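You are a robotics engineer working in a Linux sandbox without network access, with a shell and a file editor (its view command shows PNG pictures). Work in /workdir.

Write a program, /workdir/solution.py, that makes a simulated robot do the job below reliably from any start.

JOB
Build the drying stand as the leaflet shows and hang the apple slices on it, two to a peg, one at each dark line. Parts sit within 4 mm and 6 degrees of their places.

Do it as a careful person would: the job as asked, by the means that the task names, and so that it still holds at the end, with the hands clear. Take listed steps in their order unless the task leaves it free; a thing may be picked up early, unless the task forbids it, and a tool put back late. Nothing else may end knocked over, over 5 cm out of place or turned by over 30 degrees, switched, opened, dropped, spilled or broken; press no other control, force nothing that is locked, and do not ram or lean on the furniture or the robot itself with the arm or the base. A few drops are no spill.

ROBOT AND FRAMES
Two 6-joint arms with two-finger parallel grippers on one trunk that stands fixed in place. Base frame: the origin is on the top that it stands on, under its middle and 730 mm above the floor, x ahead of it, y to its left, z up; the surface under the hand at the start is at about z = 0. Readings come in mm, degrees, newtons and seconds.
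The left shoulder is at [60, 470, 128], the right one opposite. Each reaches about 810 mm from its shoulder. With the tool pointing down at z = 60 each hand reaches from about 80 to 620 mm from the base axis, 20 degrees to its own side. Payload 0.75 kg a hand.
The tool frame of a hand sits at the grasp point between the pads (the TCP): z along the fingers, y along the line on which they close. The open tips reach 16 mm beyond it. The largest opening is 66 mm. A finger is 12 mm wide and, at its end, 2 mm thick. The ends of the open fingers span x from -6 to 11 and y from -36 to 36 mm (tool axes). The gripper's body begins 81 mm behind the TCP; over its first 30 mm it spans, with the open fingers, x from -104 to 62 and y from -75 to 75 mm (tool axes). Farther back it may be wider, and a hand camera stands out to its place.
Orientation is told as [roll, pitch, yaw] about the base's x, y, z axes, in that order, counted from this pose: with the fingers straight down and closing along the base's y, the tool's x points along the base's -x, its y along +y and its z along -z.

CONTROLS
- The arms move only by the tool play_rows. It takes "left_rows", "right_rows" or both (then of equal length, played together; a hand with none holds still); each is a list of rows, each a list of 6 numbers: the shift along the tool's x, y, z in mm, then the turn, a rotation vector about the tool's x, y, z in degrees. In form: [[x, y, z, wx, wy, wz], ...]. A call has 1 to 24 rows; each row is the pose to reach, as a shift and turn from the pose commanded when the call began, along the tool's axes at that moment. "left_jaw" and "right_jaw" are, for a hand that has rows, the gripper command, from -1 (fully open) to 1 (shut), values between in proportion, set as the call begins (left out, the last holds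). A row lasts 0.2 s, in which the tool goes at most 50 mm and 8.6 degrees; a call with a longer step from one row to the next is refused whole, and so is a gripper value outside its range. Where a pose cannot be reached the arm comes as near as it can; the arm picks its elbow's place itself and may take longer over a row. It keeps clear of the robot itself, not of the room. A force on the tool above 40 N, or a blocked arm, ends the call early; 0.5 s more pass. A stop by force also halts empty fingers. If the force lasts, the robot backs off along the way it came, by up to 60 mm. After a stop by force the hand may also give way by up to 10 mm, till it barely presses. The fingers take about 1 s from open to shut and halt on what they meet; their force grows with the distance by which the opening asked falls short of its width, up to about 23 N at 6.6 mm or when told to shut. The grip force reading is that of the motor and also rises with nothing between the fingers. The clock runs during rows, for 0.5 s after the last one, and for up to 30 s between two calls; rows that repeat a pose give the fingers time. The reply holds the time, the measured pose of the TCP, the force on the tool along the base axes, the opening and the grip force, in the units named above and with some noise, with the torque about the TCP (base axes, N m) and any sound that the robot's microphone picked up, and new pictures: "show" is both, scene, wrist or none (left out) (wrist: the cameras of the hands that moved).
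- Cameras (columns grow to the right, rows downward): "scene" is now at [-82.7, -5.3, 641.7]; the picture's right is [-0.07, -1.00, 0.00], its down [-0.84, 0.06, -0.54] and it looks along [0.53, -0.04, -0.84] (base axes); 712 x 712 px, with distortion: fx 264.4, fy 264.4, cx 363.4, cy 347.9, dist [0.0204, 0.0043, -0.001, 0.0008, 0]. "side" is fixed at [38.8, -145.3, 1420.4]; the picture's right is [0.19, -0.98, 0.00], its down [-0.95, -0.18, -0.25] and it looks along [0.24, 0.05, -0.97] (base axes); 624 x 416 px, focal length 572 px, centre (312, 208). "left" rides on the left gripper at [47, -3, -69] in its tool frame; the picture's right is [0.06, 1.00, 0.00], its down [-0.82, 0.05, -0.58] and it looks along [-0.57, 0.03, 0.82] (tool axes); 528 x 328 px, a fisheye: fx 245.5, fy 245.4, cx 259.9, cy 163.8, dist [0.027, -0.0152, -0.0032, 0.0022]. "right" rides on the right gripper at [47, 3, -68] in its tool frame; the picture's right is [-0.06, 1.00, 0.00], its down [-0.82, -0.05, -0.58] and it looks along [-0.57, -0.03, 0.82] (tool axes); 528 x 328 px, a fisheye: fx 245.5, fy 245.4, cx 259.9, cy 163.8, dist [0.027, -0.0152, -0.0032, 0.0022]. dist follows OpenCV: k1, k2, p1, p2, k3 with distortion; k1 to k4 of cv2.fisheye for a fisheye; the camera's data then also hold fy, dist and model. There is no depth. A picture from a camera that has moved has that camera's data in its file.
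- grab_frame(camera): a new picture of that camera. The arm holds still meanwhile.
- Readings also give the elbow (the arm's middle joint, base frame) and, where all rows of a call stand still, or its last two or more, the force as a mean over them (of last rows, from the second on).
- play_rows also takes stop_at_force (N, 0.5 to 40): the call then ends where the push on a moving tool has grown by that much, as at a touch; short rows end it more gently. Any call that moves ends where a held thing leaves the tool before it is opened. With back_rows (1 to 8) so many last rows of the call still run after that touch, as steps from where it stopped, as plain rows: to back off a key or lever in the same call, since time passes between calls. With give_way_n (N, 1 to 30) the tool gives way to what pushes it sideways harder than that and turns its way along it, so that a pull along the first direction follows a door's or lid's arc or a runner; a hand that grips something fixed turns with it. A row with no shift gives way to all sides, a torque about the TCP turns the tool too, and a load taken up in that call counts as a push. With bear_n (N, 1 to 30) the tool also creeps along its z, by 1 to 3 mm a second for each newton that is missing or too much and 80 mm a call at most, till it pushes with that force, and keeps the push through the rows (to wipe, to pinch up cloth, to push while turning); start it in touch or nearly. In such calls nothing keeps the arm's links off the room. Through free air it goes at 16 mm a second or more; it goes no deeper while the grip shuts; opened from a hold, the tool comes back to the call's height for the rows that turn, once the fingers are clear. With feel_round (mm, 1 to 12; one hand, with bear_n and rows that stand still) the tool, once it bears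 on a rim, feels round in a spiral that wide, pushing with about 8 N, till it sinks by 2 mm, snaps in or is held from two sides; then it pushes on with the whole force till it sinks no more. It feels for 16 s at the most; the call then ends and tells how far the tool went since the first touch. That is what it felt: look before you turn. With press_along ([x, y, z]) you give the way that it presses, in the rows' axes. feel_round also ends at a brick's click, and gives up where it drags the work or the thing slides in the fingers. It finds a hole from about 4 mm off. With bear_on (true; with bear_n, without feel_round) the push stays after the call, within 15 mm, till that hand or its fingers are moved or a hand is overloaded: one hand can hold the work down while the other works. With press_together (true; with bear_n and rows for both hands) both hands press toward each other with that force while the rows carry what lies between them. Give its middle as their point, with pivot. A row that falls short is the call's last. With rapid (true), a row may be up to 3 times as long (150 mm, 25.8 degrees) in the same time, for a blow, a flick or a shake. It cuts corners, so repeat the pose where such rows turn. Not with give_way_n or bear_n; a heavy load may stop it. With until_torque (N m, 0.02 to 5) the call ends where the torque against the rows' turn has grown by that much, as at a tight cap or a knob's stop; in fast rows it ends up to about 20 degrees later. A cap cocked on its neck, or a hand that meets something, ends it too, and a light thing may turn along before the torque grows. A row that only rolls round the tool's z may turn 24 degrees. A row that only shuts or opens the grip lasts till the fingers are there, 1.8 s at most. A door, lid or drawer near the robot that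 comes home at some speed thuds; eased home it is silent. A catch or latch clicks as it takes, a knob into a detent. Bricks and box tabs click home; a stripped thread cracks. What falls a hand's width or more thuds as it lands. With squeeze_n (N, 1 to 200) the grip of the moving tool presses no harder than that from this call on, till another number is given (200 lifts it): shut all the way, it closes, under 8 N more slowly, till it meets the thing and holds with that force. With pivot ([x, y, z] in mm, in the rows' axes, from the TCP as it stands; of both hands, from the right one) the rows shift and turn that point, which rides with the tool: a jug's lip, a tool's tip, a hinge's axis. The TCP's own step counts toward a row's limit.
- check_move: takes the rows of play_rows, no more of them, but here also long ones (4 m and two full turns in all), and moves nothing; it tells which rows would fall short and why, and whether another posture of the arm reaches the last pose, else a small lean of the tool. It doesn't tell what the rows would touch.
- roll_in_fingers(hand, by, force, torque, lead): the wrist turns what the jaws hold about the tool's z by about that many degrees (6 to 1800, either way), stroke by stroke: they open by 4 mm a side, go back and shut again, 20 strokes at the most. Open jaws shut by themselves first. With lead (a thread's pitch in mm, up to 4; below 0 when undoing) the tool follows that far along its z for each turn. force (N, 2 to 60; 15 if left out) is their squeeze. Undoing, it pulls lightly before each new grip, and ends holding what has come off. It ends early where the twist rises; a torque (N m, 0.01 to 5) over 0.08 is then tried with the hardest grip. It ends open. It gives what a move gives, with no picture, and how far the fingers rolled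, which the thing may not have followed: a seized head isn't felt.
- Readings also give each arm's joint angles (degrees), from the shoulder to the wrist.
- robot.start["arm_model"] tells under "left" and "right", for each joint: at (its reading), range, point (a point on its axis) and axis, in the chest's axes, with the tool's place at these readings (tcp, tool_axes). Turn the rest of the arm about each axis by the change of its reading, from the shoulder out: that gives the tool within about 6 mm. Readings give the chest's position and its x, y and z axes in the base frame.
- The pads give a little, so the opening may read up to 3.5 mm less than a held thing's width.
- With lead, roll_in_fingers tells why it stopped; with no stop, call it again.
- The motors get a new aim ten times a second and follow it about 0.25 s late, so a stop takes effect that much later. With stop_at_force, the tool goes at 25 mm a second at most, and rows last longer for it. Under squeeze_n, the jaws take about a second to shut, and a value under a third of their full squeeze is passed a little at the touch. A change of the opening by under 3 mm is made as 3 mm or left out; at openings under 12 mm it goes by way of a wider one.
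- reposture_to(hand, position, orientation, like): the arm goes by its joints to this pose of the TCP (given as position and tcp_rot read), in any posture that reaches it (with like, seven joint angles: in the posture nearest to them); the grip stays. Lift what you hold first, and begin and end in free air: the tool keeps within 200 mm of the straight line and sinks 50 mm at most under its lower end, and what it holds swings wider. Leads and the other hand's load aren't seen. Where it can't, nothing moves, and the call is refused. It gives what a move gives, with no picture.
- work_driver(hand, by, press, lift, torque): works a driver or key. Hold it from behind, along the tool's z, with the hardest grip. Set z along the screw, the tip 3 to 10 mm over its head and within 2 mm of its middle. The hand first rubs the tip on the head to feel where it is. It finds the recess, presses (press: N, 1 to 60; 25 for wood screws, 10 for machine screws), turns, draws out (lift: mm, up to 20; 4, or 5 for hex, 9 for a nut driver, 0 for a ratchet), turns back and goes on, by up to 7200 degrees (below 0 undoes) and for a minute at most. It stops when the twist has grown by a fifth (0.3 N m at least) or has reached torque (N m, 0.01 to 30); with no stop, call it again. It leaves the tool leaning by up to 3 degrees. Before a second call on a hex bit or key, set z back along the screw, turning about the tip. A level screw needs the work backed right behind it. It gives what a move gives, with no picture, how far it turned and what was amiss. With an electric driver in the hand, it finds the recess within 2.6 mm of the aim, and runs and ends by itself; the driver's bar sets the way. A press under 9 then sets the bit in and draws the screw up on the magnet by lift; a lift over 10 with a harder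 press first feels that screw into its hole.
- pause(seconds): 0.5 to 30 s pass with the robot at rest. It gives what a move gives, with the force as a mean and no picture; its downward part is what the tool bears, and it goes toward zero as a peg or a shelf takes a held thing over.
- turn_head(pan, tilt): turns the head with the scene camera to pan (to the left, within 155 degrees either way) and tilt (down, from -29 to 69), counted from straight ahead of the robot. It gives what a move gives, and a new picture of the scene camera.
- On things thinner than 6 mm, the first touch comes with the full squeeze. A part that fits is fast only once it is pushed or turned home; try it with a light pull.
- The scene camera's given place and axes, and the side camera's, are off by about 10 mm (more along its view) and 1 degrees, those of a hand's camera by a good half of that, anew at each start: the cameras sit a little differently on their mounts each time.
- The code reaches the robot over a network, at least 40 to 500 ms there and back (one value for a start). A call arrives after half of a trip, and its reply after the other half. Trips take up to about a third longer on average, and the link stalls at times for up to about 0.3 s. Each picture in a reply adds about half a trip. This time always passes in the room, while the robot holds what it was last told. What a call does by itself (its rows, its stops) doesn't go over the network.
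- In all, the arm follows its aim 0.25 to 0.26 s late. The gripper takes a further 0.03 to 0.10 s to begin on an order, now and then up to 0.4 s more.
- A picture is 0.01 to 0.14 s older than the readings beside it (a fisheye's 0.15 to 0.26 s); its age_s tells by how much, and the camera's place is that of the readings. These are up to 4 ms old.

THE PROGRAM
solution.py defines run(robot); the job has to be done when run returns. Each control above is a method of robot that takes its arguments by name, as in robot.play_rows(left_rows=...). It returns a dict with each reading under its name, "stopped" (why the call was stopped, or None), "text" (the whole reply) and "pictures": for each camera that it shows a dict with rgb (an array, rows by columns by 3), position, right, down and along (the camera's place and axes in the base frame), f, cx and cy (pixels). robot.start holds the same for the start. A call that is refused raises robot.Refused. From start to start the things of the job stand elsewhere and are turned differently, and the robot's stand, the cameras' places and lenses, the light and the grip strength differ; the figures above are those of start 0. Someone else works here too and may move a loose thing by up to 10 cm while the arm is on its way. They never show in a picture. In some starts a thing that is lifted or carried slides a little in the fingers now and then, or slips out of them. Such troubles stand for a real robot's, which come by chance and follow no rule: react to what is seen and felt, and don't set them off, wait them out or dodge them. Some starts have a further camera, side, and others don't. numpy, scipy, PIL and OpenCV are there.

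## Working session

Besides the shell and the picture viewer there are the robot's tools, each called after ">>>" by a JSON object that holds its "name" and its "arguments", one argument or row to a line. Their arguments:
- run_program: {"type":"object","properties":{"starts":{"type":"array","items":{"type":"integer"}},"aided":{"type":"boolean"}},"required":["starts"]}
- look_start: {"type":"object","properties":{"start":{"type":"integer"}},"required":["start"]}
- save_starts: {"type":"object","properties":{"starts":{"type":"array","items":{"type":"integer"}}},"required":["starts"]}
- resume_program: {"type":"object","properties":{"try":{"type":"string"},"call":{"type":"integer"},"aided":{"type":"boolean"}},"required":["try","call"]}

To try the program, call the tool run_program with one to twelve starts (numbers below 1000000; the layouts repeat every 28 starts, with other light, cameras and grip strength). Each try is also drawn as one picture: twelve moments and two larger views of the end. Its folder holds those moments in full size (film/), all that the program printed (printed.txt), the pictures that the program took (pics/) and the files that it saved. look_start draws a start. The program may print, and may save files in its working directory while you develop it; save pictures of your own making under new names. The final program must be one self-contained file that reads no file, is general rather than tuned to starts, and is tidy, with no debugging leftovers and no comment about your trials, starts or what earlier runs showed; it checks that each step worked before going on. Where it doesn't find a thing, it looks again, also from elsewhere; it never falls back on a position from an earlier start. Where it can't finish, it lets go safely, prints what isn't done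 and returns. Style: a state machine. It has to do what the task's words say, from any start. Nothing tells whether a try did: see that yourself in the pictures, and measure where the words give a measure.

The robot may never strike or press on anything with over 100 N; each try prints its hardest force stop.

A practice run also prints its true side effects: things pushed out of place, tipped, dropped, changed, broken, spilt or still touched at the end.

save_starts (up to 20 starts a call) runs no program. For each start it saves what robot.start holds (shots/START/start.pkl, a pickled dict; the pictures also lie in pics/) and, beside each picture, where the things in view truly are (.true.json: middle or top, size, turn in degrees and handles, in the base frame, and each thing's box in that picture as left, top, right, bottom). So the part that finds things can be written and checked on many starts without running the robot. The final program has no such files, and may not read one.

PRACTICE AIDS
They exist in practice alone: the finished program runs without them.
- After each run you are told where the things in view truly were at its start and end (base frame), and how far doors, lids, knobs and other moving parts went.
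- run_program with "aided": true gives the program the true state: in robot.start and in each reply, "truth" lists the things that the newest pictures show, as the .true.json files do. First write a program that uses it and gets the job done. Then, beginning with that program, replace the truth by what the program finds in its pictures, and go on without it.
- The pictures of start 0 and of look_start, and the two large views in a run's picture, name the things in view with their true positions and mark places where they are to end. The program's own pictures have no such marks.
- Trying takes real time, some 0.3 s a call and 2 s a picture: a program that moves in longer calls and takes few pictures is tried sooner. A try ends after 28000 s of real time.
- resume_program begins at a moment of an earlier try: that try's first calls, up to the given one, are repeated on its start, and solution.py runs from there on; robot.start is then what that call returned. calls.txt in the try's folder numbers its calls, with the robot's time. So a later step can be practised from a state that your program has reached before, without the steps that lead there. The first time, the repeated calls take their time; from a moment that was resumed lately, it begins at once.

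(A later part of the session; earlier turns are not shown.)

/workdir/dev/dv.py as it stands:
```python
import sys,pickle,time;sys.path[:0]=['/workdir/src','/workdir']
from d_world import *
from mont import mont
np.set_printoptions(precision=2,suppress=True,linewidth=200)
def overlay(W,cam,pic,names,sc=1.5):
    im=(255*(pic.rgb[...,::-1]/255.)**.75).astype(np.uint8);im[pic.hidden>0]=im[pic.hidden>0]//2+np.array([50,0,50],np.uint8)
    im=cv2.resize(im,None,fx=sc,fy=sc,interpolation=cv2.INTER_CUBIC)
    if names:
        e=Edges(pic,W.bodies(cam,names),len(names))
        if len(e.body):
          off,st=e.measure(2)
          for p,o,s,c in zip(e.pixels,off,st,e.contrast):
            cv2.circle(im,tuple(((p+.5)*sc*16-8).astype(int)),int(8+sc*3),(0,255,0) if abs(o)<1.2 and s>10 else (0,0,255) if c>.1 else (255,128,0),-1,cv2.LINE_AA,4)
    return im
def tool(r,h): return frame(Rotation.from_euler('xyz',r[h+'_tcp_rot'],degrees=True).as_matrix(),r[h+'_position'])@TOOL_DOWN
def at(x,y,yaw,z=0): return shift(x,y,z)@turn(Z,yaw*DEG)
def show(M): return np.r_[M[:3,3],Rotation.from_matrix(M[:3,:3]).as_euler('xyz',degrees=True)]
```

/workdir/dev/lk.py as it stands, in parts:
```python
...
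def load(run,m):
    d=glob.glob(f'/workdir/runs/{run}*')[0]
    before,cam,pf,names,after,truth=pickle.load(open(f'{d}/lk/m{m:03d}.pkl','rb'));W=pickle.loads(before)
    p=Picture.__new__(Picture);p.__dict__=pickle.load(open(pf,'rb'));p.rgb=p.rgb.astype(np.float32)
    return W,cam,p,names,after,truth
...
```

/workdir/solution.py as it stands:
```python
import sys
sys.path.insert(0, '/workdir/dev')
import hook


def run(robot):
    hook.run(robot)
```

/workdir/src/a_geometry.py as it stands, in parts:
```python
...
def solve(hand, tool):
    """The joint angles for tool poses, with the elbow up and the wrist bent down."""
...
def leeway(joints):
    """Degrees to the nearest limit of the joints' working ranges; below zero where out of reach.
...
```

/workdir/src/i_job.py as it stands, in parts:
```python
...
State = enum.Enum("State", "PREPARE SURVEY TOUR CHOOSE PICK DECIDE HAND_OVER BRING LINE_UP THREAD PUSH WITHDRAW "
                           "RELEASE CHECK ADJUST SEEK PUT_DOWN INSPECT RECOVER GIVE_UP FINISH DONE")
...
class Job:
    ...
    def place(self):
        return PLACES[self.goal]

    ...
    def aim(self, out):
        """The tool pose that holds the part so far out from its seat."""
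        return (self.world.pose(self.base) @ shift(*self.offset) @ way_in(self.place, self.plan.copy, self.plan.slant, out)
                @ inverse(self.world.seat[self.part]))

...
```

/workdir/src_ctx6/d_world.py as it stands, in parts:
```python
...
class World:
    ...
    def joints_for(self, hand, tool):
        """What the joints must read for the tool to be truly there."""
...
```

```bash
cd /workdir; cat dev/dry.py; cat dev/ck.py; cat dev/ed.py; cat dev/build.py; grep -n "^==\|Trouble\|push\|^     \[" runs/027_start71/log.txt | sed -n '/hole 4/,$p' | head -90 | cut -c1-150
```

```text
from dv import *
from h_grips import *
from lay import layout
import os
def lay_world(n):
    f=f'/workdir/dev/cache{n}.pkl'
    if not os.path.exists(f):
        D=layout(n);s=pickle.load(open(f'/workdir/shots/{n}/start.pkl','rb'));p=Picture(s['pictures']['scene']);S=Search(p,p.pose);o=S.table_outline();S.keep_to(o)
        P={k:at(*D[v][0]['centre'][:2],D[v][0]['yaw'],15*(k=='bar')) for k,v in dict(foot='drying stand foot',mast='forked mast',bar='cross bar').items()}
        P['leaflet']=S.leaflet()
        for k in('foot','leaflet','mast','bar'): S.blank(SHAPES[kind_of(k)],P[k])
        for k,v,c in(('rest','peg rest','drying peg'),('rack','slice rack','cored apple slice')):
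            if v in D: P[k]=at(*D[v][0]['centre'][:2],D[v][0]['yaw'])
            else:
                M=S.find(SHAPES[k],np.eye(4))[0][1];y=D[c][0]['yaw'] if c in D else None
                C=np.array([t['centre'] for t in D.get(c,[])]);P[k]=M
                a=min((show(M)[5]+q for q in((0,180,-180) if k=='rest' else range(-270,360,90))),key=lambda a:abs(a+90));P[k]=at(*M[:2,3],a)
        pickle.dump((P,np.sort(o[:,0])[2:].mean()),open(f,'wb'))
    P,wall=pickle.load(open(f,'rb'));W=World();W.wall=wall;W.table=np.array([(-100,-700),(wall,-700),(wall,700),(-100,700.)]);C=spread(1,1)
    for k,M in P.items(): W.put(k,None,M,C)
    for i,x in enumerate(REST_SLOTS): W.put(f'peg{i}','rest',shift(x,55,27.4),C)
    for i,(x,y) in enumerate(RACK_SLOTS): W.put(f'slice{i}','rack',shift(x,y,38),C)
    for h in HANDS: W.read_joints(h,solve(h,shift(300,SHOULDER[h][1],320)@TOOL_DOWN));W.opening[h]=66
    return W
if __name__=='__main__':
  for n in map(int,sys.argv[1:]) if sys.argv[1:] else range(28):
    W=lay_world(n);filled={'ground':'foot'};out=[];t=time.time()
    for i,k in enumerate(working_order(W.pose('foot'))):
            p=PLACES[k];names=[m for m in W.things() if kind_of(m)==p.kind and m not in filled.values()]
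            names.sort(key=lambda m:np.linalg.norm(W.pose(m)[:3,3]-SHOULDER['right']))
            m=names[0];pl=plan_picking(W,m,p,W.pose(filled[p.on]))
            pp=plan_putting(W,pl.hand,m,pl.grip,p,W.pose(filled[p.on]))
            out.append('%s%s%s%.0f'%(pl.hand[0].upper(),'>'*(pp.hand!=pl.hand),'/'*(pp.slant!=0),pl.cost));W.put(m,filled[p.on],p.seat,spread(1,1));filled[k]=m
            if i%4==1: out.append('|')
    print('%2d'%n,show(W.pose('foot'))[[0,1,5]].round(),'%.0f'%W.wall,*out,'%.0fs'%(time.time()-t))
from dv import *
import glob,i_job as J
from i_job import *
def ck(run,tag):
    f=sorted(glob.glob(f'/workdir/runs/{run}*/ck/*{tag}*'))[0];return pickle.load(open(f,'rb'))[1]
def who(sp,q):
    out=[];B=sp.bodies
    for b in B:
        sp.bodies=[b];out.append(round(float(sp.clearance(q[None])[0]),1))
    sp.bodies=B;return out
def sub(p,*pairs):
    p='/workdir/src/'+p if '/' not in p else p
    s=open(p).read()
    for a,b in pairs:
        if isinstance(a,tuple): a=s[s.index(a[0]):s.index(a[1],s.index(a[0])) if a[1] else None]
        assert s.count(a)==1,(p,a,s.count(a))
        s=s.replace(a,b)
    open(p,'w').write(s)
"""python dev/build.py [out]: joins src/a..i into one file"""
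import glob,re,sys
text=''
for f in sorted(glob.glob('/workdir/src/[a-z]_*.py')):
    s=re.sub(r'\Afrom \w_\w+ import \*\n\n','\n\n',open(f).read())
    text+=s
open(sys.argv[1] if len(sys.argv)>1 else '/workdir/solution.py','w').write(text)
compile(text,'s','exec');print(len(text.splitlines()),'lines')
315:== c223 t498 real649 PICK peg1 hole 4 None
325:== c237 t532 real678 DECIDE peg0 hole 4 left
326:== c237 t532 real679 BRING peg0 hole 4 left
330:== c240 t540 real690 LINE_UP peg0 hole 4 left
336:== c248 t551 real706 PUSH peg0 hole 4 left
337:push [  1.2 -22.    3.8   0.4   0.   -0.1]
340:     [  0.5 -21.8  -0.7   0.1  -0.6  -3.3] [-3.1, 11.3, 3.2]
343:     [  0.1 -23.5  -2.4   1.3  -0.7  -5.1] [1.1, -4.3, 1.9]
344:== c253 t563 real729 WITHDRAW peg0 hole 4 left
347:     [ -2.1 -43.9 -12.6   1.2  -1.6  -5.5] [3.4, -10.5, -3.6]
348:== c256 t568 real736 LINE_UP peg0 hole 4 left
354:== c264 t582 real754 PUSH peg0 hole 4 left
355:push [  1.2 -23.3  -0.9  -0.1   0.1  -0.7]
358:     [  1.9 -14.6  -0.3  -0.7   0.2  -2.4] [-3.7, 9.1, 2.0]
359:== c266 t586 real761 PUSH peg0 hole 4 left
360:push [  1.9 -14.6  -0.3  -0.7   0.2  -2.4]
361:Trouble in PUSH: the left arm can't reach there
362:== c266 t586 real761 RECOVER peg0 hole 4 left
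363:== c270 t592 real769 WITHDRAW peg0 hole 4 left
366:     [  7.  -34.3  -6.2  -0.8   0.5   0.8] [4.1, -12.8, -4.7]
367:== c273 t598 real779 LINE_UP peg0 hole 4 left
373:== c279 t607 real791 PUSH peg0 hole 4 left
374:push [  0.1 -25.6   0.4   0.1  -0.2  -0. ]
377:     [ -2.9 -23.4  -0.5   0.3  -0.3  -3.3] [-3.8, 11.8, 1.8]
378:== c281 t611 real797 WITHDRAW peg0 hole 4 left
381:     [ -6.4 -43.1  -2.5   0.3  -0.3  -2.2] [4.5, -12.2, -2.4]
382:== c284 t616 real806 LINE_UP peg0 hole 4 left
388:== c290 t626 real819 PUSH peg0 hole 4 left
389:push [  2.9 -24.5   0.4   0.    0.1  -0.1]
392:     [  2.8 -16.9  -0.1  -0.1  -0.3   0. ] [-3.9, 12.3, 0.8]
393:== c292 t630 real826 PUSH peg0 hole 4 left
394:push [  2.8 -16.9  -0.1  -0.1  -0.3   0. ]
397:     [ 1.6 -8.9 -0.2 -0.4 -0.  -0.1] [-2.4, 8.5, 1.9]
398:== c294 t634 real834 PUSH peg0 hole 4 left
399:push [ 1.6 -8.9 -0.2 -0.4 -0.  -0.1]
400:Trouble in PUSH: the left arm can't reach there
401:== c294 t634 real834 RECOVER peg0 hole 4 left
402:== c298 t640 real842 WITHDRAW peg0 hole 4 left
405:     [  1.1 -34.9  -1.8  -0.4   0.3   4.4] [3.9, -13.4, -3.6]
406:== c301 t648 real854 LINE_UP peg0 hole 4 left
412:== c308 t659 real870 PUSH peg0 hole 4 left
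413:push [ -1.1 -24.3  -0.2   0.1  -0.   -0.1]
416:     [ -3.3 -23.7  -1.    0.3  -0.3  -3.5] [-3.4, 12.3, 1.8]
417:== c310 t663 real877 WITHDRAW peg0 hole 4 left
420:     [ -4.1 -41.9  -1.9   0.   -0.4  -3.5] [4.7, -11.6, -2.8]
421:== c313 t668 real885 LINE_UP peg0 hole 4 left
427:== c321 t681 real902 PUSH peg0 hole 4 left
428:push [  0.6 -22.5  -1.   -0.   -0.6   0.3]
431:     [  2.2 -15.2  -0.2  -0.3  -0.2  -0.6] [-5.0, 12.6, 1.7]
432:== c323 t685 real910 PUSH peg0 hole 4 left
433:push [  2.2 -15.2  -0.2  -0.3  -0.2  -0.6]
434:Trouble in PUSH: the left arm can't reach there
435:== c323 t685 real910 RECOVER peg0 hole 4 left
436:== c327 t691 real920 WITHDRAW peg0 hole 4 left
439:     [ -1.5 -36.3   1.8  -0.2  -0.    3.4] [4.5, -12.1, -2.5]
440:== c330 t698 real930 LINE_UP peg0 hole 4 left
446:== c338 t710 real946 PUSH peg0 hole 4 left
447:push [  2.9 -22.7   0.5  -0.1  -0.8  -0.3]
450:     [  2.6 -21.5   0.6  -0.4  -0.4  -3.3] [-4.1, 10.6, 0.7]
453:     [  3.  -23.8  -0.4  -0.4  -0.1  -3.3] [-0.8, 3.3, 1.9]
454:== c343 t722 real967 WITHDRAW peg0 hole 4 left
457:     [  4.7 -42.5   0.2  -0.2   0.   -3. ] [3.4, -10.8, -2.8]
458:== c346 t728 real975 LINE_UP peg0 hole 4 left
464:== c352 t737 real988 PUSH peg0 hole 4 left
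465:push [ -2.9 -25.   -0.3  -0.   -0.3   0.1]
468:     [ -3.7 -23.4   0.2   1.4  -0.2  -2.6] [-5.1, 14.9, 2.6]
469:== c354 t741 real996 WITHDRAW peg0 hole 4 left
472:     [ -3.4 -38.8   0.9   0.3  -0.1  -1.7] [3.8, -14.2, -2.6]
473:== c357 t747 real1007 LINE_UP peg0 hole 4 left
479:== c363 t757 real1020 PUSH peg0 hole 4 left
480:push [  0.  -25.1  -0.2   0.   -0.1   0.1]
483:     [ -2.1 -23.3  -1.5   1.7  -0.9  -2. ] [1.4, -7.0, -1.1]
484:== c365 t762 real1029 WITHDRAW peg0 hole 4 left
487:     [ -5.5 -40.6  -2.1   1.1  -0.2  -0.6] [4.7, -14.1, -3.0]
488:== c368 t768 real1039 LINE_UP peg0 hole 4 left
494:== c376 t782 real1057 PUSH peg0 hole 4 left
495:push [  2.  -23.2   3.4  -0.   -0.7  -1.1]
498:     [  0.3 -23.1   2.9   1.1   0.   -2.6] [-5.0, 13.8, 3.4]
499:== c378 t786 real1067 WITHDRAW peg0 hole 4 left
502:     [  1.2 -38.4   4.8   1.    0.7  -2.2] [4.6, -14.1, -3.9]
503:== c381 t794 real1078 LINE_UP peg0 hole 4 left
507:Trouble in LINE_UP: the left arm can't reach there
508:== c383 t797 real1083 RECOVER peg0 hole 4 left
511:== c392 t822 real1113 SURVEY peg0 hole 4 left
515:== c393 t822 real1116 CHOOSE peg0 hole 4 left
516:== c393 t822 real1116 DECIDE peg0 hole 4 left
517:== c393 t822 real1117 PUT_DOWN peg0 hole 4 left
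523:== c402 t849 real1146 CHOOSE peg0 hole 4 None
524:== c402 t849 real1146 SEEK peg0 hole 4 None
536:== c411 t876 real1170 CHOOSE peg0 hole 4 None
```

```bash
cd /workdir/dev; cat > t61.py <<'E'
from ck import *
import sys
for d in sorted(glob.glob('/workdir/runs/02[57]_*')):
    out=[]
    for f in sorted(glob.glob(d+'/ck/*_LINE_UP_*')):
        j=pickle.load(open(f,'rb'))[1]
        if j.visits[j.goal,State.LINE_UP]: continue
        w=j.world;j.offset=np.zeros(3)
        r=[]
        for o in (j.place.depth+14,-3):
            q=w.joints_for(j.hand,j.aim(o));r.append((float(leeway(q)),float(leeway(solve(j.hand,j.aim(o))))))
        q=w.joints_for(j.hand,j.aim(0))/DEG
        if j.place.kind!='slice' or min(r)[0]<10: out.append('%s:%s %.0f/%.0f,%.0f/%.0f e%.0f c%.0f'%(j.goal[0]+j.goal[-1],j.hand[0],*r[0],*r[1],q[2],j.plan.cost))
    print(d[-7:],' | '.join(out))
E
python t61.py
```

```text
start58 st:r 37/36,46/46 e77 c0 | fk:r 29/27,30/29 e84 c0 | h1:r 14/14,23/23 e58 c4 | h2:r 25/25,36/36 e71 c0 | h3:l 25/23,20/19 e72 c2 | h4:l 26/26,25/25 e76 c1
start61 st:r 44/46,35/37 e111 c0 | fk:r 26/24,26/24 e93 c0 | h1:r 17/15,24/22 e69 c4 | h2:l 15/17,9/9 e52 c6 | h3:l 11/13,5/8 e61 c2 | h4:l 15/18,5/8 e62 c1
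start65 st:r 42/41,37/37 e93 c1 | fk:r 14/14,24/25 e59 c2 | h1:l 37/35,31/30 e65 c0 | h2:l 25/25,14/13 e50 c4 | h3:r 46/46,45/46 e89 c0 | h4:r 36/37,35/37 e103 c0
start66 st:r 38/39,33/34 e94 c1 | fk:r 41/44,41/42 e79 c0 | h1:l 40/39,36/35 e71 c0 | h2:l 34/33,25/24 e60 c0 | h3:r 49/50,45/46 e81 c0 | h4:r 41/41,41/40 e98 c0
start67 st:r 49/48,40/40 e106 c0 | fk:r 27/27,27/27 e88 c0 | h1:r 31/32,38/39 e74 c0 | h2:r 22/23,27/28 e73 c1 | h3:l 25/24,19/17 e70 c2 | h4:l 22/22,17/18 e71 c1
start68 st:r 32/31,35/38 e86 c0 | fk:r 33/32,38/41 e90 c0 | h1:l 36/36,35/35 e71 c0 | h2:r 49/49,48/49 e109 c0 | h3:r 32/32,34/34 e126 c0 | h4:r 26/26,30/29 e130 c0
start69 st:l 20/24,22/25 e89 c1 | fk:r 39/39,36/38 e115 c0 | h4:l 21/21,29/29 e69 c1 | h3:l 22/22,32/32 e65 c1 | h2:r 32/30,36/33 e94 c0 | h1:r 33/30,35/33 e113 c0
start70 st:r 22/23,20/20 e140 c4 | fk:r 28/29,36/37 e83 c0 | h4:l 16/18,23/24 e61 c1 | h3:l 20/21,26/27 e60 c1 | h2:r 49/48,48/47 e103 c0 | h1:r 44/43,44/43 e112 c0
start71 st:r 17/16,28/28 e62 c2 | fk:r 29/28,40/39 e71 c0 | h1:r 11/10,21/20 e55 c5 | h2:r 30/30,35/35 e78 c1 | h3:r 34/33,39/39 e79 c0 | h4:l 14/15,4/5 e43 c8 | o1:r 11/10,7/6 e39 c9
start72 st:l 20/20,31/31 e64 c1 | fk:l 29/30,35/36 e70 c2 | h4:r 21/21,20/20 e57 c1 | h3:r 47/47,42/42 e76 c0 | h2:l 29/30,42/40 e75 c2 | h1:l 11/10,13/12 e67 c4
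```

```bash
cd /workdir; cat src/d_world.py
```

```text
from c_vision import *

# ---------------------------------------------------------------- what is known of the room

STRAY = spread(0.6, 0.15)
ARM_ERROR = np.r_[np.array([1, 1, 1, 1.3, 1.6, 2]) * DEG, np.full(12, 0.4 * DEG), np.full(6, 0.3),
                  1, 1, 1, np.full(3, 0.3 * DEG), np.sqrt(np.diag(STRAY))]
MODEL_ERROR = spread(0.08, 0.06)
IN_PLACE = 0.55


class World:
    """A Kalman filter over the arms' errors and the poses of cameras and things, each on its parent."""

    def __init__(self):
        self.cov, self.slot = np.zeros((0, 0)), {}
        self.parent, self.seat = {}, {}
        self.head, self.table, self.joints, self.opening = np.eye(4), None, {}, {}
        self.error = {hand: np.zeros(len(ARM_ERROR)) for hand in HANDS}
        for hand in HANDS:
            self.reset(hand, np.diag(ARM_ERROR ** 2))

    def reset(self, name, cov):
        if name not in self.slot:
            self.slot[name] = slice(len(self.cov), len(self.cov) + len(cov))
            self.cov = np.pad(self.cov, (0, len(cov)))
        slot = self.slot[name]
        self.cov[slot] = self.cov[:, slot] = 0
        self.cov[slot, slot] = cov

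    def put(self, name, parent, seat, cov):
        """Takes it that a thing sits so on its parent (None for the table)."""
        self.parent[name], self.seat[name] = parent, seat
        self.reset(name, cov)

    def loosen(self, name, cov):
        end = self.slot[name].stop
        self.cov[end - 6:end, end - 6:end] += cov

    def children(self, name):
        return [child for child in self.things() if self.parent[child] == name]

    def family(self, name):
        return [name] + [member for child in self.children(name) for member in self.family(child)]

    def things(self):
        return [name for name in self.seat if kind_of(name) in SHAPES]

    def read_joints(self, hand, joints):
        """The arm's unmodelled error fades, and a new one grows, as it moves on."""
        if hand in self.joints:
            distance, angle = gap(forward(hand, self.joints[hand]), forward(hand, joints))
            kept, end = np.exp(-(distance + 3.5 * angle) / 150), self.slot[hand].stop
            self.error[hand] = np.r_[self.error[hand][:-6], kept * self.error[hand][-6:]]
            self.cov[end - 6:end] *= kept
            self.cov[:, end - 6:end] *= kept
            self.loosen(hand, (1 - kept ** 2) * STRAY)
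        self.joints[hand] = joints

    @staticmethod
    def error_terms(hand, joints):
        return np.hstack([np.diag(term) for term in (np.ones(6), np.sin(joints), np.cos(joints), sag(hand, joints))])

    def true_tool(self, hand, joints):
        """Where the tool truly is when the joints read so."""
        error, stand = self.error[hand], shift(*SHOULDER[hand])
        tool = forward(hand, joints + self.error_terms(hand, joints) @ error[:-12])
        return stand @ twist(error[-12:-6]) @ inverse(stand) @ tool @ twist(error[-6:])

    def joints_for(self, hand, tool):
        """What the joints must read for the tool to be truly there."""
        joints = solve(hand, tool)
        for _ in range(4):
            step = np.linalg.solve(jacobian(hand, joints) + 1e-9 * np.eye(6),
                                   untwist(inverse(self.true_tool(hand, joints)) @ tool))
            joints = joints + np.clip(step, -0.3, 0.3)
        return joints

    def pose(self, name):
        if name in HANDS:
            return self.true_tool(name, self.joints[name])
        if name in (None, "head"):
            return self.head if name else np.eye(4)
        return self.pose(self.parent[name]) @ self.seat[name]

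    def poses(self, names):
        known = {}

        def pose(name):
            if name not in known:
                known[name] = pose(self.parent[name]) @ self.seat[name] if name in self.seat else self.pose(name)
            return known[name]

        return [pose(name) for name in names]

    def sensitivity(self, name):
        """The twist of a pose, in its own frame, for each error of the filter."""
        if name in self.seat:
            matrix = adjoint(inverse(self.seat[name])) @ self.sensitivity(self.parent[name])
            matrix[:, self.slot[name]] = np.eye(6)
            return matrix
        matrix = np.zeros((6, len(self.cov)))
        if name in HANDS:
            joints = self.joints[name]
            stand = inverse(forward(name, joints)) @ shift(*SHOULDER[name])
            matrix[:, self.slot[name]] = np.c_[jacobian(name, joints) @ self.error_terms(name, joints),
                                               adjoint(stand), np.eye(6)]
        return matrix

    def relative_sensitivity(self, names, base):
        own, (base_pose, *poses) = self.sensitivity(base), self.poses([base] + names)
        return np.concatenate([self.sensitivity(name) - adjoint(inverse(pose) @ base_pose) @ own
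                               for name, pose in zip(names, poses)])

    def doubt(self, name, base, point=(0, 0, 0)):
        """Standard deviations of a thing's point and of its turn (degrees) in its own axes, as seen from base."""
        matrix = adjoint(shift(*np.negative(point))) @ self.relative_sensitivity([name], base)
        return np.sqrt(np.diag(matrix @ self.cov @ matrix.T)) / np.repeat([1, DEG], 3)

    def state(self):
        return dict(self.parent), dict(self.seat), dict(self.error), dict(self.slot), self.cov.copy()

    def restore(self, state):
        *tables, cov = state
        self.parent, self.seat, self.error, self.slot = map(dict, tables)
        self.cov = cov.copy()

    def correct(self, state, change):
        _, seats, errors, _, _ = state
        self.seat = {name: seat @ twist(change[self.slot[name]]) for name, seat in seats.items()}
        self.error = {hand: error + change[self.slot[hand]] for hand, error in errors.items()}

    def has_room(self, kind, pose, others):
        """Whether a thing could be there without lying within these others or within the table."""
        points = carry(pose, SHAPES[kind].filling(150))
        depths = [SHAPES[kind_of(name)].distance(carry(inverse(at), points)) for name, at in zip(others, self.poses(others))]
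        return (np.min([points[:, Z], *depths], 0) < -1.5).mean() < 0.04

    def arm_bodies(self, hand):
        tool = self.pose(hand)
        frames = links(hand, solve(hand, tool))
        return [(gripper_shape(round(self.opening[hand])), tool), (UPPER_ARM_SHAPE, frames[1]), (FOREARM_SHAPE, frames[2])]

    def bodies(self, camera, names):
        """Shapes and poses in the camera's frame: first those named, then all that may hide them."""
        names = names + [name for name in self.things() if name not in names]
        eye, *poses = self.poses([camera] + names)
        bodies = [(open_fingers_shape(self.opening[name]) if name in HANDS else SHAPES[kind_of(name)], pose)
                  for name, pose in zip(names, poses)]
        bodies += [body for hand in self.joints if hand != self.parent[camera] for body in self.arm_bodies(hand)]
        return [(shape, inverse(eye) @ pose) for shape, pose in bodies]

    def match(self, camera, picture, names, least=IN_PLACE):
        """Fits the things to the picture and learns from those that show where they should.

        Returns, for each thing with enough of its edges in view, the share of them that was found.
        """
        start, count = self.state(), len(names)
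        matrix = self.relative_sensitivity(names, camera)
        prior = matrix @ self.cov @ matrix.T + np.kron(np.eye(count), MODEL_ERROR)
        edges = Edges(picture, self.bodies(camera, names), count)
        if len(edges.body) < 8:
            return {}
        firmness = np.linalg.inv(prior)
        gain = self.cov @ matrix.T @ firmness
        change, support, trusted = gain @ edges.search(np.linalg.cholesky(prior)), {}, np.ones(count)
        for reach in (5, 3, 2, 2):
            self.correct(start, change)
            edges = Edges(picture, self.bodies(camera, names), count)
            if len(edges.body) < 8:
                self.restore(start)
                return {}
            offset, strength = edges.measure(reach)
            worth = np.minimum(strength / 25, 1) ** 2 * np.where(edges.crowded(), 0.1, 1) / 0.5 ** 2
            so_far, residual = matrix @ change, offset
            for _ in range(4):
                weight = worth * trusted[edges.body] / (1 + (residual / (0.3 * reach)) ** 2) ** 1.5
                normal, right = edges.information(offset, weight, count)
                twists = np.linalg.solve(normal + firmness, right + normal @ so_far)
                residual = offset - (edges.across * (twists - so_far).reshape(count, 6)[edges.body]).sum(1)
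            change = gain @ twists
            if reach == 2:
                due = np.bincount(edges.body, np.clip(edges.contrast / 0.35, 0.1, 1), count)
                close = abs(residual) < np.maximum(1.2, 0.55 * picture.focal[0] / edges.range)
                found = np.clip(edges.contrast / 0.35, 0.1, 1) * close * (strength > 10)
                share = np.bincount(edges.body, found, count) / np.maximum(due, 1e-6)
                trusted = (share >= least) * trusted
                support = {name: share[i] for i, name in enumerate(names) if due[i] >= 6}
        self.correct(start, change)
        self.cov = self.cov - gain @ (prior - np.linalg.inv(normal + firmness)) @ gain.T
        self.cov = (self.cov + self.cov.T) / 2
        return support

    def choose(self, camera, picture, name, parent, seats, cov):
        """Tries a thing, with all that it bears, on each of these seats and keeps the best fit."""
        start, best = self.state(), (-1, None, {})
        for seat in seats:
            self.restore(start)
            self.put(name, parent, seat, cov)
            support = self.match(camera, picture, self.family(name), 0.3)
            best = max(best, (sum(support.values()), self.state(), support), key=lambda entry: entry[0])
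        self.restore(best[1])
        return best[2]
```

```bash
cd /workdir; grep -l "left the tool" runs/*/log.txt runs/*/printed.txt runs/*/calls.txt 2>/dev/null; ls -d runs/0[12]*| wc -l; for f in $(grep -l "left the tool" runs/*/log.txt); do echo $f; grep -B3 "left the tool" $f | grep "^==\|Trouble" | cut -c1-170; done; ls runs/027_start71; tail -5 runs/027_start71/calls.txt
```

```text
runs/016_start1/log.txt
runs/019_start12/log.txt
runs/027_start67/log.txt
runs/016_start1/printed.txt
56
runs/016_start1/log.txt
    raise Trouble(f"the {hand} arm was stopped: {self.reply['stopped'] or 'out of reach'}")
g_arms.Trouble: the right arm was stopped: stopped in row 9 (right hand): the held thing left the tool; the commanded pose is now the measured one
runs/019_start12/log.txt
runs/027_start67/log.txt
== c310 t648 real844 DECIDE slice5 inner line of peg 4 right
== c310 t648 real845 BRING slice5 inner line of peg 4 right
Trouble in BRING: the right arm was stopped: stopped in row 17 (right hand): the held thing left the tool; the commanded pose is now the measured one
calls.pkl
calls.txt
ck
film
film.png
lk
log.txt
pics
printed.txt
solution.py
723 1549.7 s play_rows
724 1555.7 s play_rows
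725 1559.4 s play_rows
726 1560.3 s play_rows
727 1564.0 s play_rows
```

```bash
cd /workdir; cat src/e_search.py
```

```text
from d_world import *

# ---------------------------------------------------------------- finding things afresh

MORE_TINTS = ((BLUE, (-0.3, 0.36, 0.05)), (PEEL, (0.9, -0.15, -0.05)), (BLACK, (-0.04, 0.12, -0.12)))
FAINT_EDGE = 0.02
LABEL = [(x, y, BOARD_TOP) for x, y in ((-56, -68), (56, -68), (56, -52), (-56, -52))]
LOOKALIKES = {WOOD: (SHADE, FLESH), FLESH: (PEEL, WOOD), BLUE: (FLESH, PEEL), BROWN: (WOOD, SHADE)}


def lying(kind, *attitudes):
    """For each attitude, the pose in which a thing rests on the table, with its middle over the origin."""
    corners = [carry(attitude, SHAPES[kind].bounds) for attitude in attitudes]
    return [shift(*-np.r_[ends.mean(0)[:2], ends[:, Z].min()]) @ attitude for ends, attitude in zip(corners, attitudes)]


UPRIGHT, ON_SIDE, ON_END = np.eye(4), turn(X, np.pi / 2), turn(Y, np.pi / 2)
LYING = {"mast": lying("mast", UPRIGHT, ON_SIDE, ON_END), "bar": lying("bar", UPRIGHT, ON_SIDE),
         "slice": lying("slice", ON_SIDE), **{kind: lying(kind, UPRIGHT) for kind in ("peg", "foot", "rest", "rack")}}
FLIPS = {kind: shift(*SHAPES[kind].middle) @ turn(X, np.array(angles)) @ shift(*-SHAPES[kind].middle)
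         for kind, angles in {"mast": (0, np.pi), "peg": (0, np.pi), "bar": (0,), "slice": (0,)}.items()}


def resting(kind):
    """The ways in which a loose part may lie: on the table or on the board; a slice may also stand in the rack."""
    ways = LYING[kind] + [shift(z=BOARD_TOP) @ way for way in LYING[kind]]
    return ways + [shift(z=SLICE_RADIUS + 7)] * (kind == "slice")


class Search:
    """Finds things anywhere in a picture by their colours; what is known already is blanked out."""

    def __init__(self, picture, eye):
        self.picture, self.eye = picture, eye
        tints = picture.tints(0.6)
        table = np.linalg.norm((tints - TINTS[TABLE])[..., :2], axis=-1) < 0.15
        tints = tints + TINTS[TABLE] - np.median(tints[table] if table.any() else TINTS[:1], 0)
        colours, samples = zip(*enumerate(TINTS), *MORE_TINTS)
        self.colours = np.array(colours)[np.argmin([((tints - np.float32(s)) ** 2).sum(-1) for s in samples], 0)]
        self.open = picture.hidden == 0
        self.fresh = np.zeros(self.open.shape, np.uint8)

    def pixels(self, points):
        return self.picture.pixels(carry(inverse(self.eye), points))

    def on_level(self, pixels, height):
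        rays = self.picture.rays(pixels) @ self.eye[:3, :3].T
        return self.eye[:3, 3] + rays * ((height - self.eye[Z, 3]) / np.minimum(rays[:, Z], -0.05))[:, None]

    def patch(self, colour, least):
        """Where the larger patches of a colour would lie on the table."""
        mask = cv2.morphologyEx(((self.colours == colour) & self.open).astype(np.uint8), cv2.MORPH_OPEN, np.ones((7, 7)))
        _, labels, stats, _ = cv2.connectedComponentsWithStats(mask)
        areas = stats[:, cv2.CC_STAT_AREA] * (np.arange(len(stats)) > 0)
        rows, columns = np.nonzero((areas > max(200, least * areas.max()))[labels])
        return self.on_level(np.c_[columns, rows], 0)[:, :2].astype(np.float32)

    def table_outline(self):
        """The corners of the table top, as far as the picture shows it."""
        return cv2.boxPoints(cv2.minAreaRect(self.patch(TABLE, 0.05)))

    def leaflet(self):
        """The leaflet's pose, from the long edge of its white face that is nearest to the camera."""
        spots = self.patch(WHITE, 0.3)
        if not len(spots):
            return None
        corners = cv2.approxPolyDP(cv2.convexHull(spots), 8, True)[:, 0]
        a, b = max(zip(corners, np.roll(corners, -1, 0)), key=lambda ends: ends[0][Y] - ends[1][Y])
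        half = SHAPES["leaflet"].bounds[1]
        return shift(*b) @ turn(Z, np.arctan2(*(b - a)[::-1])) @ shift(-half[X], half[Y])

    def keep_to(self, outline):
        rows, columns = np.mgrid[:self.open.shape[0]:4, :self.open.shape[1]:4]
        spots = self.on_level(np.c_[columns.ravel(), rows.ravel()], 0)
        inside = (inside_outline(outline, spots) > 15).reshape(rows.shape).astype(np.uint8)
        self.open &= cv2.resize(inside, self.open.shape[::-1]) > 0

    def covered(self, world, names):
        """Which pixels these things take up, with a margin."""
        mask = np.zeros(self.open.shape, np.uint8)
        for name, pose in zip(names, world.poses(names)):
            for low, high in SHAPES[kind_of(name)].hull:
                points = self.pixels(carry(pose, list(itertools.product(*np.linspace(low - 3, high + 3, 5).T))))
                cv2.fillConvexPoly(mask, cv2.convexHull(np.clip(points, -3000, 3000).round().astype(np.int32)), 1)
        return cv2.dilate(mask, np.ones((3, 3))) > 0

    def blank(self, world, names):
        self.open &= ~self.covered(world, names)

    def blank_for(self, kind, world, known):
        """Blanks out what could be taken for a thing of this kind. On the board, only new edges can tell of it."""
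        colour = SHAPES[kind].colour
        self.keep_to(world.table)
        self.blank(world, [name for name in known if SHAPES[kind_of(name)].colour in (colour, WHITE, *LOOKALIKES[colour])])
        old = self.picture.hidden | self.covered(world, [name for name in known if name != "foot"])
        edges = Edges(self.picture, [(SHAPES["foot"], inverse(self.eye) @ world.pose("foot"))], 1)
        old[tuple(edges.pixels.round().astype(int).T[::-1])] = 1
        cv2.fillConvexPoly(old, self.pixels(carry(world.pose("foot"), LABEL)).clip(-3000, 3000).astype(np.int32), 1)
        self.fresh = self.covered(world, ["foot"]) & (cv2.dilate(old, np.ones((5, 5))) == 0) & (self.colours != TABLE)

    def has_colour(self, shape, pose):
        """Whether most of what shows of a thing at this pose has the thing's colour."""
        points = carry(inverse(self.eye) @ pose, shape.filling(150))
        columns, rows = self.picture.pixels(points[self.picture.shows(points)]).round().astype(int).T
        return np.isin(self.colours[rows, columns], (shape.colour, *LOOKALIKES[shape.colour])).sum() > 0.7 * len(rows)

    def rater(self, shape):
        """A function that tells, with some blur, how much the picture speaks for a thing at each of many poses."""
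        odds = (((self.colours == shape.colour) + np.float32(0.6) * np.isin(self.colours, LOOKALIKES[shape.colour])) * self.open
                - (self.colours == TABLE) * (self.picture.hidden == 0))
        down, right = np.gradient(self.picture.tints(0.6)[..., 2])
        grain = (right + 1j * down) ** 2 / np.maximum(right ** 2 + down ** 2, FAINT_EDGE ** 2) * self.fresh
        maps = np.pad(np.dstack([odds, grain.real, grain.imag])[1:-1, 1:-1], ((1, 1), (1, 1), (0, 0))).astype(np.float32)
        solid = np.r_[shape.filling(80), RANDOM.choice(shape.points, 80)]
        lengths = np.bincount(shape.piece)[shape.piece]
        rim = RANDOM.choice(np.nonzero(lengths > 0.4 * lengths.max())[0], 80)

        def rate(poses, blur):
            blurred, views = cv2.GaussianBlur(maps, (0, 0), blur), inverse(self.eye) @ poses
            score = sample(blurred, self.picture.pixels(carry(views, solid)))[..., 0].mean(1)
            if self.fresh.any():
                points, along = carry(views, shape.points[rim]), shape.along[rim] @ np.swapaxes(views[:, :3, :3], 1, 2)
                points += shape.radius[rim, None] * unit(np.cross(along, points))
                pixels = self.picture.pixels(points)
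                tangent = unit(self.picture.pixels(points + 0.1 * along) - pixels) @ (1, -1j)
                score -= (sample(blurred, pixels) @ (0, 1, 1j) * tangent ** 2).real.mean(1)
            return score

        return rate


def find(searches, kind, ways, count=1, loose=0, near=None):
    """For each way to lie, the best poses of a thing that is shifted and turned; if loose, also raised and tilted.

    The search starts from the thing's colour in the first picture, and from all round a point that it may be near.
    """
    shape, first, found = SHAPES[kind], searches[0], []
    raters, centre = [search.rater(shape) for search in searches], shift(*-shape.middle)
    freedom = np.array([1, 1, loose, loose, loose, 1]) / np.repeat([1, shape.size], 3)
    spots = np.argwhere((first.colours == shape.colour) & first.open)[:, ::-1]
    for way in ways if len(spots) or near is not None else ():
        tries = turn(Z, RANDOM.uniform(-np.pi, np.pi, 5000)) @ way
        shown = carry(tries, RANDOM.choice(shape.points, (len(tries), 1)))[:, 0]
        seeds = [first.on_level(RANDOM.choice(spots, len(tries)), shown[:, Z])] if len(spots) else []
        seeds += [] if near is None else [RANDOM.normal(near, 70, shown.shape)]
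        tries = np.concatenate([shift(*(seed - shown)[:, :2].T) @ tries for seed in seeds]) @ inverse(centre)
        for scale in (25, 15, 10, 6, 4, 3, 2, 1):
            scores = sum(rate(tries @ centre, 0.6 + 0.1 * scale) for rate in raters)
            chosen = distinct(tries[:, :3, 3], scores, 15 + scale if scale > 1 else 0.7 * shape.size, 25)
            best, tries = tries[chosen], np.repeat(tries[chosen], 30, 0)
            steps = twist(RANDOM.normal(0, scale * freedom, (len(tries), 6)))
            tries = np.r_[best, frame(steps[:, :3, :3] @ tries[:, :3, :3], steps[:, :3, 3] + tries[:, :3, 3])]
        found += list(zip(scores[chosen], best @ centre))[:count]
    return [pose for _, pose in sorted(found, key=lambda entry: -entry[0])]


def distinct(places, scores, apart, count):
    """The numbers of the best scores whose places lie apart from each other."""
    chosen, scores = [], scores.copy()
    while len(chosen) < count and scores.max() > -np.inf:
        chosen.append(scores.argmax())
        scores[np.linalg.norm(places - places[chosen[-1]], axis=1) < apart] = -np.inf
    return chosen


def inside_outline(outline, points):
    """How far points lie inside each side of a convex outline, at the least."""
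    sides = unit(np.roll(outline, 1, 0) - outline) @ np.array([[0, 1.0], [-1, 0]])
    sides *= np.sign(((outline.mean(0) - outline) * sides).sum(1))[:, None]
    return ((points[..., None, :2] - outline) * sides).sum(-1).min(-1)
```

```bash
cd /workdir; grep -B12 "left the tool" runs/019_start12/log.txt | cut -c1-170 | tail -30; grep -B25 "left the tool" runs/016_start1/log.txt | grep "^==" | cut -c1-170 | tail -4; python dev/sm.py 019_start12 | cut -c1-250
```

```text
      c24 r moved 291.4 miss 0.99 mm 0.51 deg [-0.02 -0.07  0.04  0.31 -0.17 -0.3 ] [-1 -1 -1  1  1  1]
== c24 t64 real58 CHOOSE None None None
== c24 t64 real59 PICK mast socket None
      c26 r moved 510.8 miss 1.69 mm 0.09 deg [ 0.15  0.07 -0.36 -0.06  0.31  0.09] [ 1  1 -1 -1 -1  1]
   m60 c27 r mast:0.96
      c28 r moved 39.4 miss 2.10 mm 0.15 deg [-0.23 -0.03  0.32  0.11 -0.27 -0.34] [-1  1  1  0 -1  0]
   m61 c29 r mast:0.95
      c30 r moved 14.3 miss 1.58 mm 0.46 deg [-0.05 -0.32  0.22  0.12 -0.3  -0.24] [ 1  1  1  0 -1  1]
      c31 r moved 7.8 miss 1.78 mm 0.28 deg [ 0.02 -0.21  0.    0.05  0.01 -0.17] [ 1  1  1 -1 -1  1]
      c32 r moved 3.5 miss 2.06 mm 0.59 deg [-0.04  0.19 -0.    0.12  0.38 -0.13] [-1  1  0 -1  0  1]
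      c33 r moved 0.3 miss 1.98 mm 0.52 deg [ 0.02  0.14  0.06 -0.1   0.3   0.16] [ 1 -1  0 -1 -1  1]
      c34 r moved 2.2 miss 1.13 mm 0.20 deg [ 0.01  0.18 -0.15  0.19  0.04  0.  ] [-1 -1 -1  1 -1 -1]
the right arm was stopped: stopped in row 9 (right hand): the held thing left the tool; the commanded pose is now the measured one
# 019_start12

c24 s 
   !! the right arm was stopped: stopped in row 9 (right hand): the held thing left the tool; the commanded pose is now the measured one
    RECOVER
c45 s R lp23,p10,p-2, [-0. 0.1 -0.8 0.1 0.2 0.3]
c78 f R lp19,p7,p2,3,p3,3, [ 0.4 -0.3 0.4 0.4 0.4 0.3]
c120 h1 L lp20,11,p0, [ 0. -0.3 0. 1.3 -0. 1.3]
c158 h2 L lp20,6,p0, [ 0.2 -0.4 0.2 1.8 -0. 0.7]
c189 h3 R lp20,9,p0, [-0.2 -0.4 0. 1.5 -0. -2.2]
c227 h4 R lp22,12,p0, [-0.2 -0.4 0. 1. -0. -1.8]
c264 i1 R lp7, [ 0.3 -0.2 -0.2 0. -0. -1.3]
c295 i2 R lp7,
   !! the slice0 is not where it should be <m220 c323 r foot:0.85 mast:0.83 bar:0.98 p2:0.98 s0:0.28 p3:0.68 s4:0.85>
    RECOVER
c329 i2 R lp8,
   !! the slice5 is not where it should be <m249 c356 r foot:0.79 bar:0.96 p0:0.93 p1:0.97 p2:0.04 s0:0.00 s5:0.22 s4:0.68>
    RECOVER
c362 i2 R lp7,
   !! the slice1 is not where it should be <m271 c391 r foot:0.80 mast:0.88 bar:0.90 p2:0.96 s0:0.00 s1:0.53 s5:0.80 p3:0.72 s4:0.78>
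    RECOVER
c397 i2 R lp6, [-0.3 1. 0. 0.2 0. -0.8]
c428 i3 R lp9,
   !! the slice2 is not where it should be <m311 c459 r foot:0.90 mast:0.95 bar:0.91 p0:0.98 p1:0.76 s2:0.00 p2:0.93 s0:0.63 s1:0.89 s5:0.01 s6:0.55>
    GIVE_UP
   !! Not done: outer line of peg 1, outer line of peg 2, inner line of peg 3, outer line of peg 3, inner line of peg 4, outer line of peg 4
   
```

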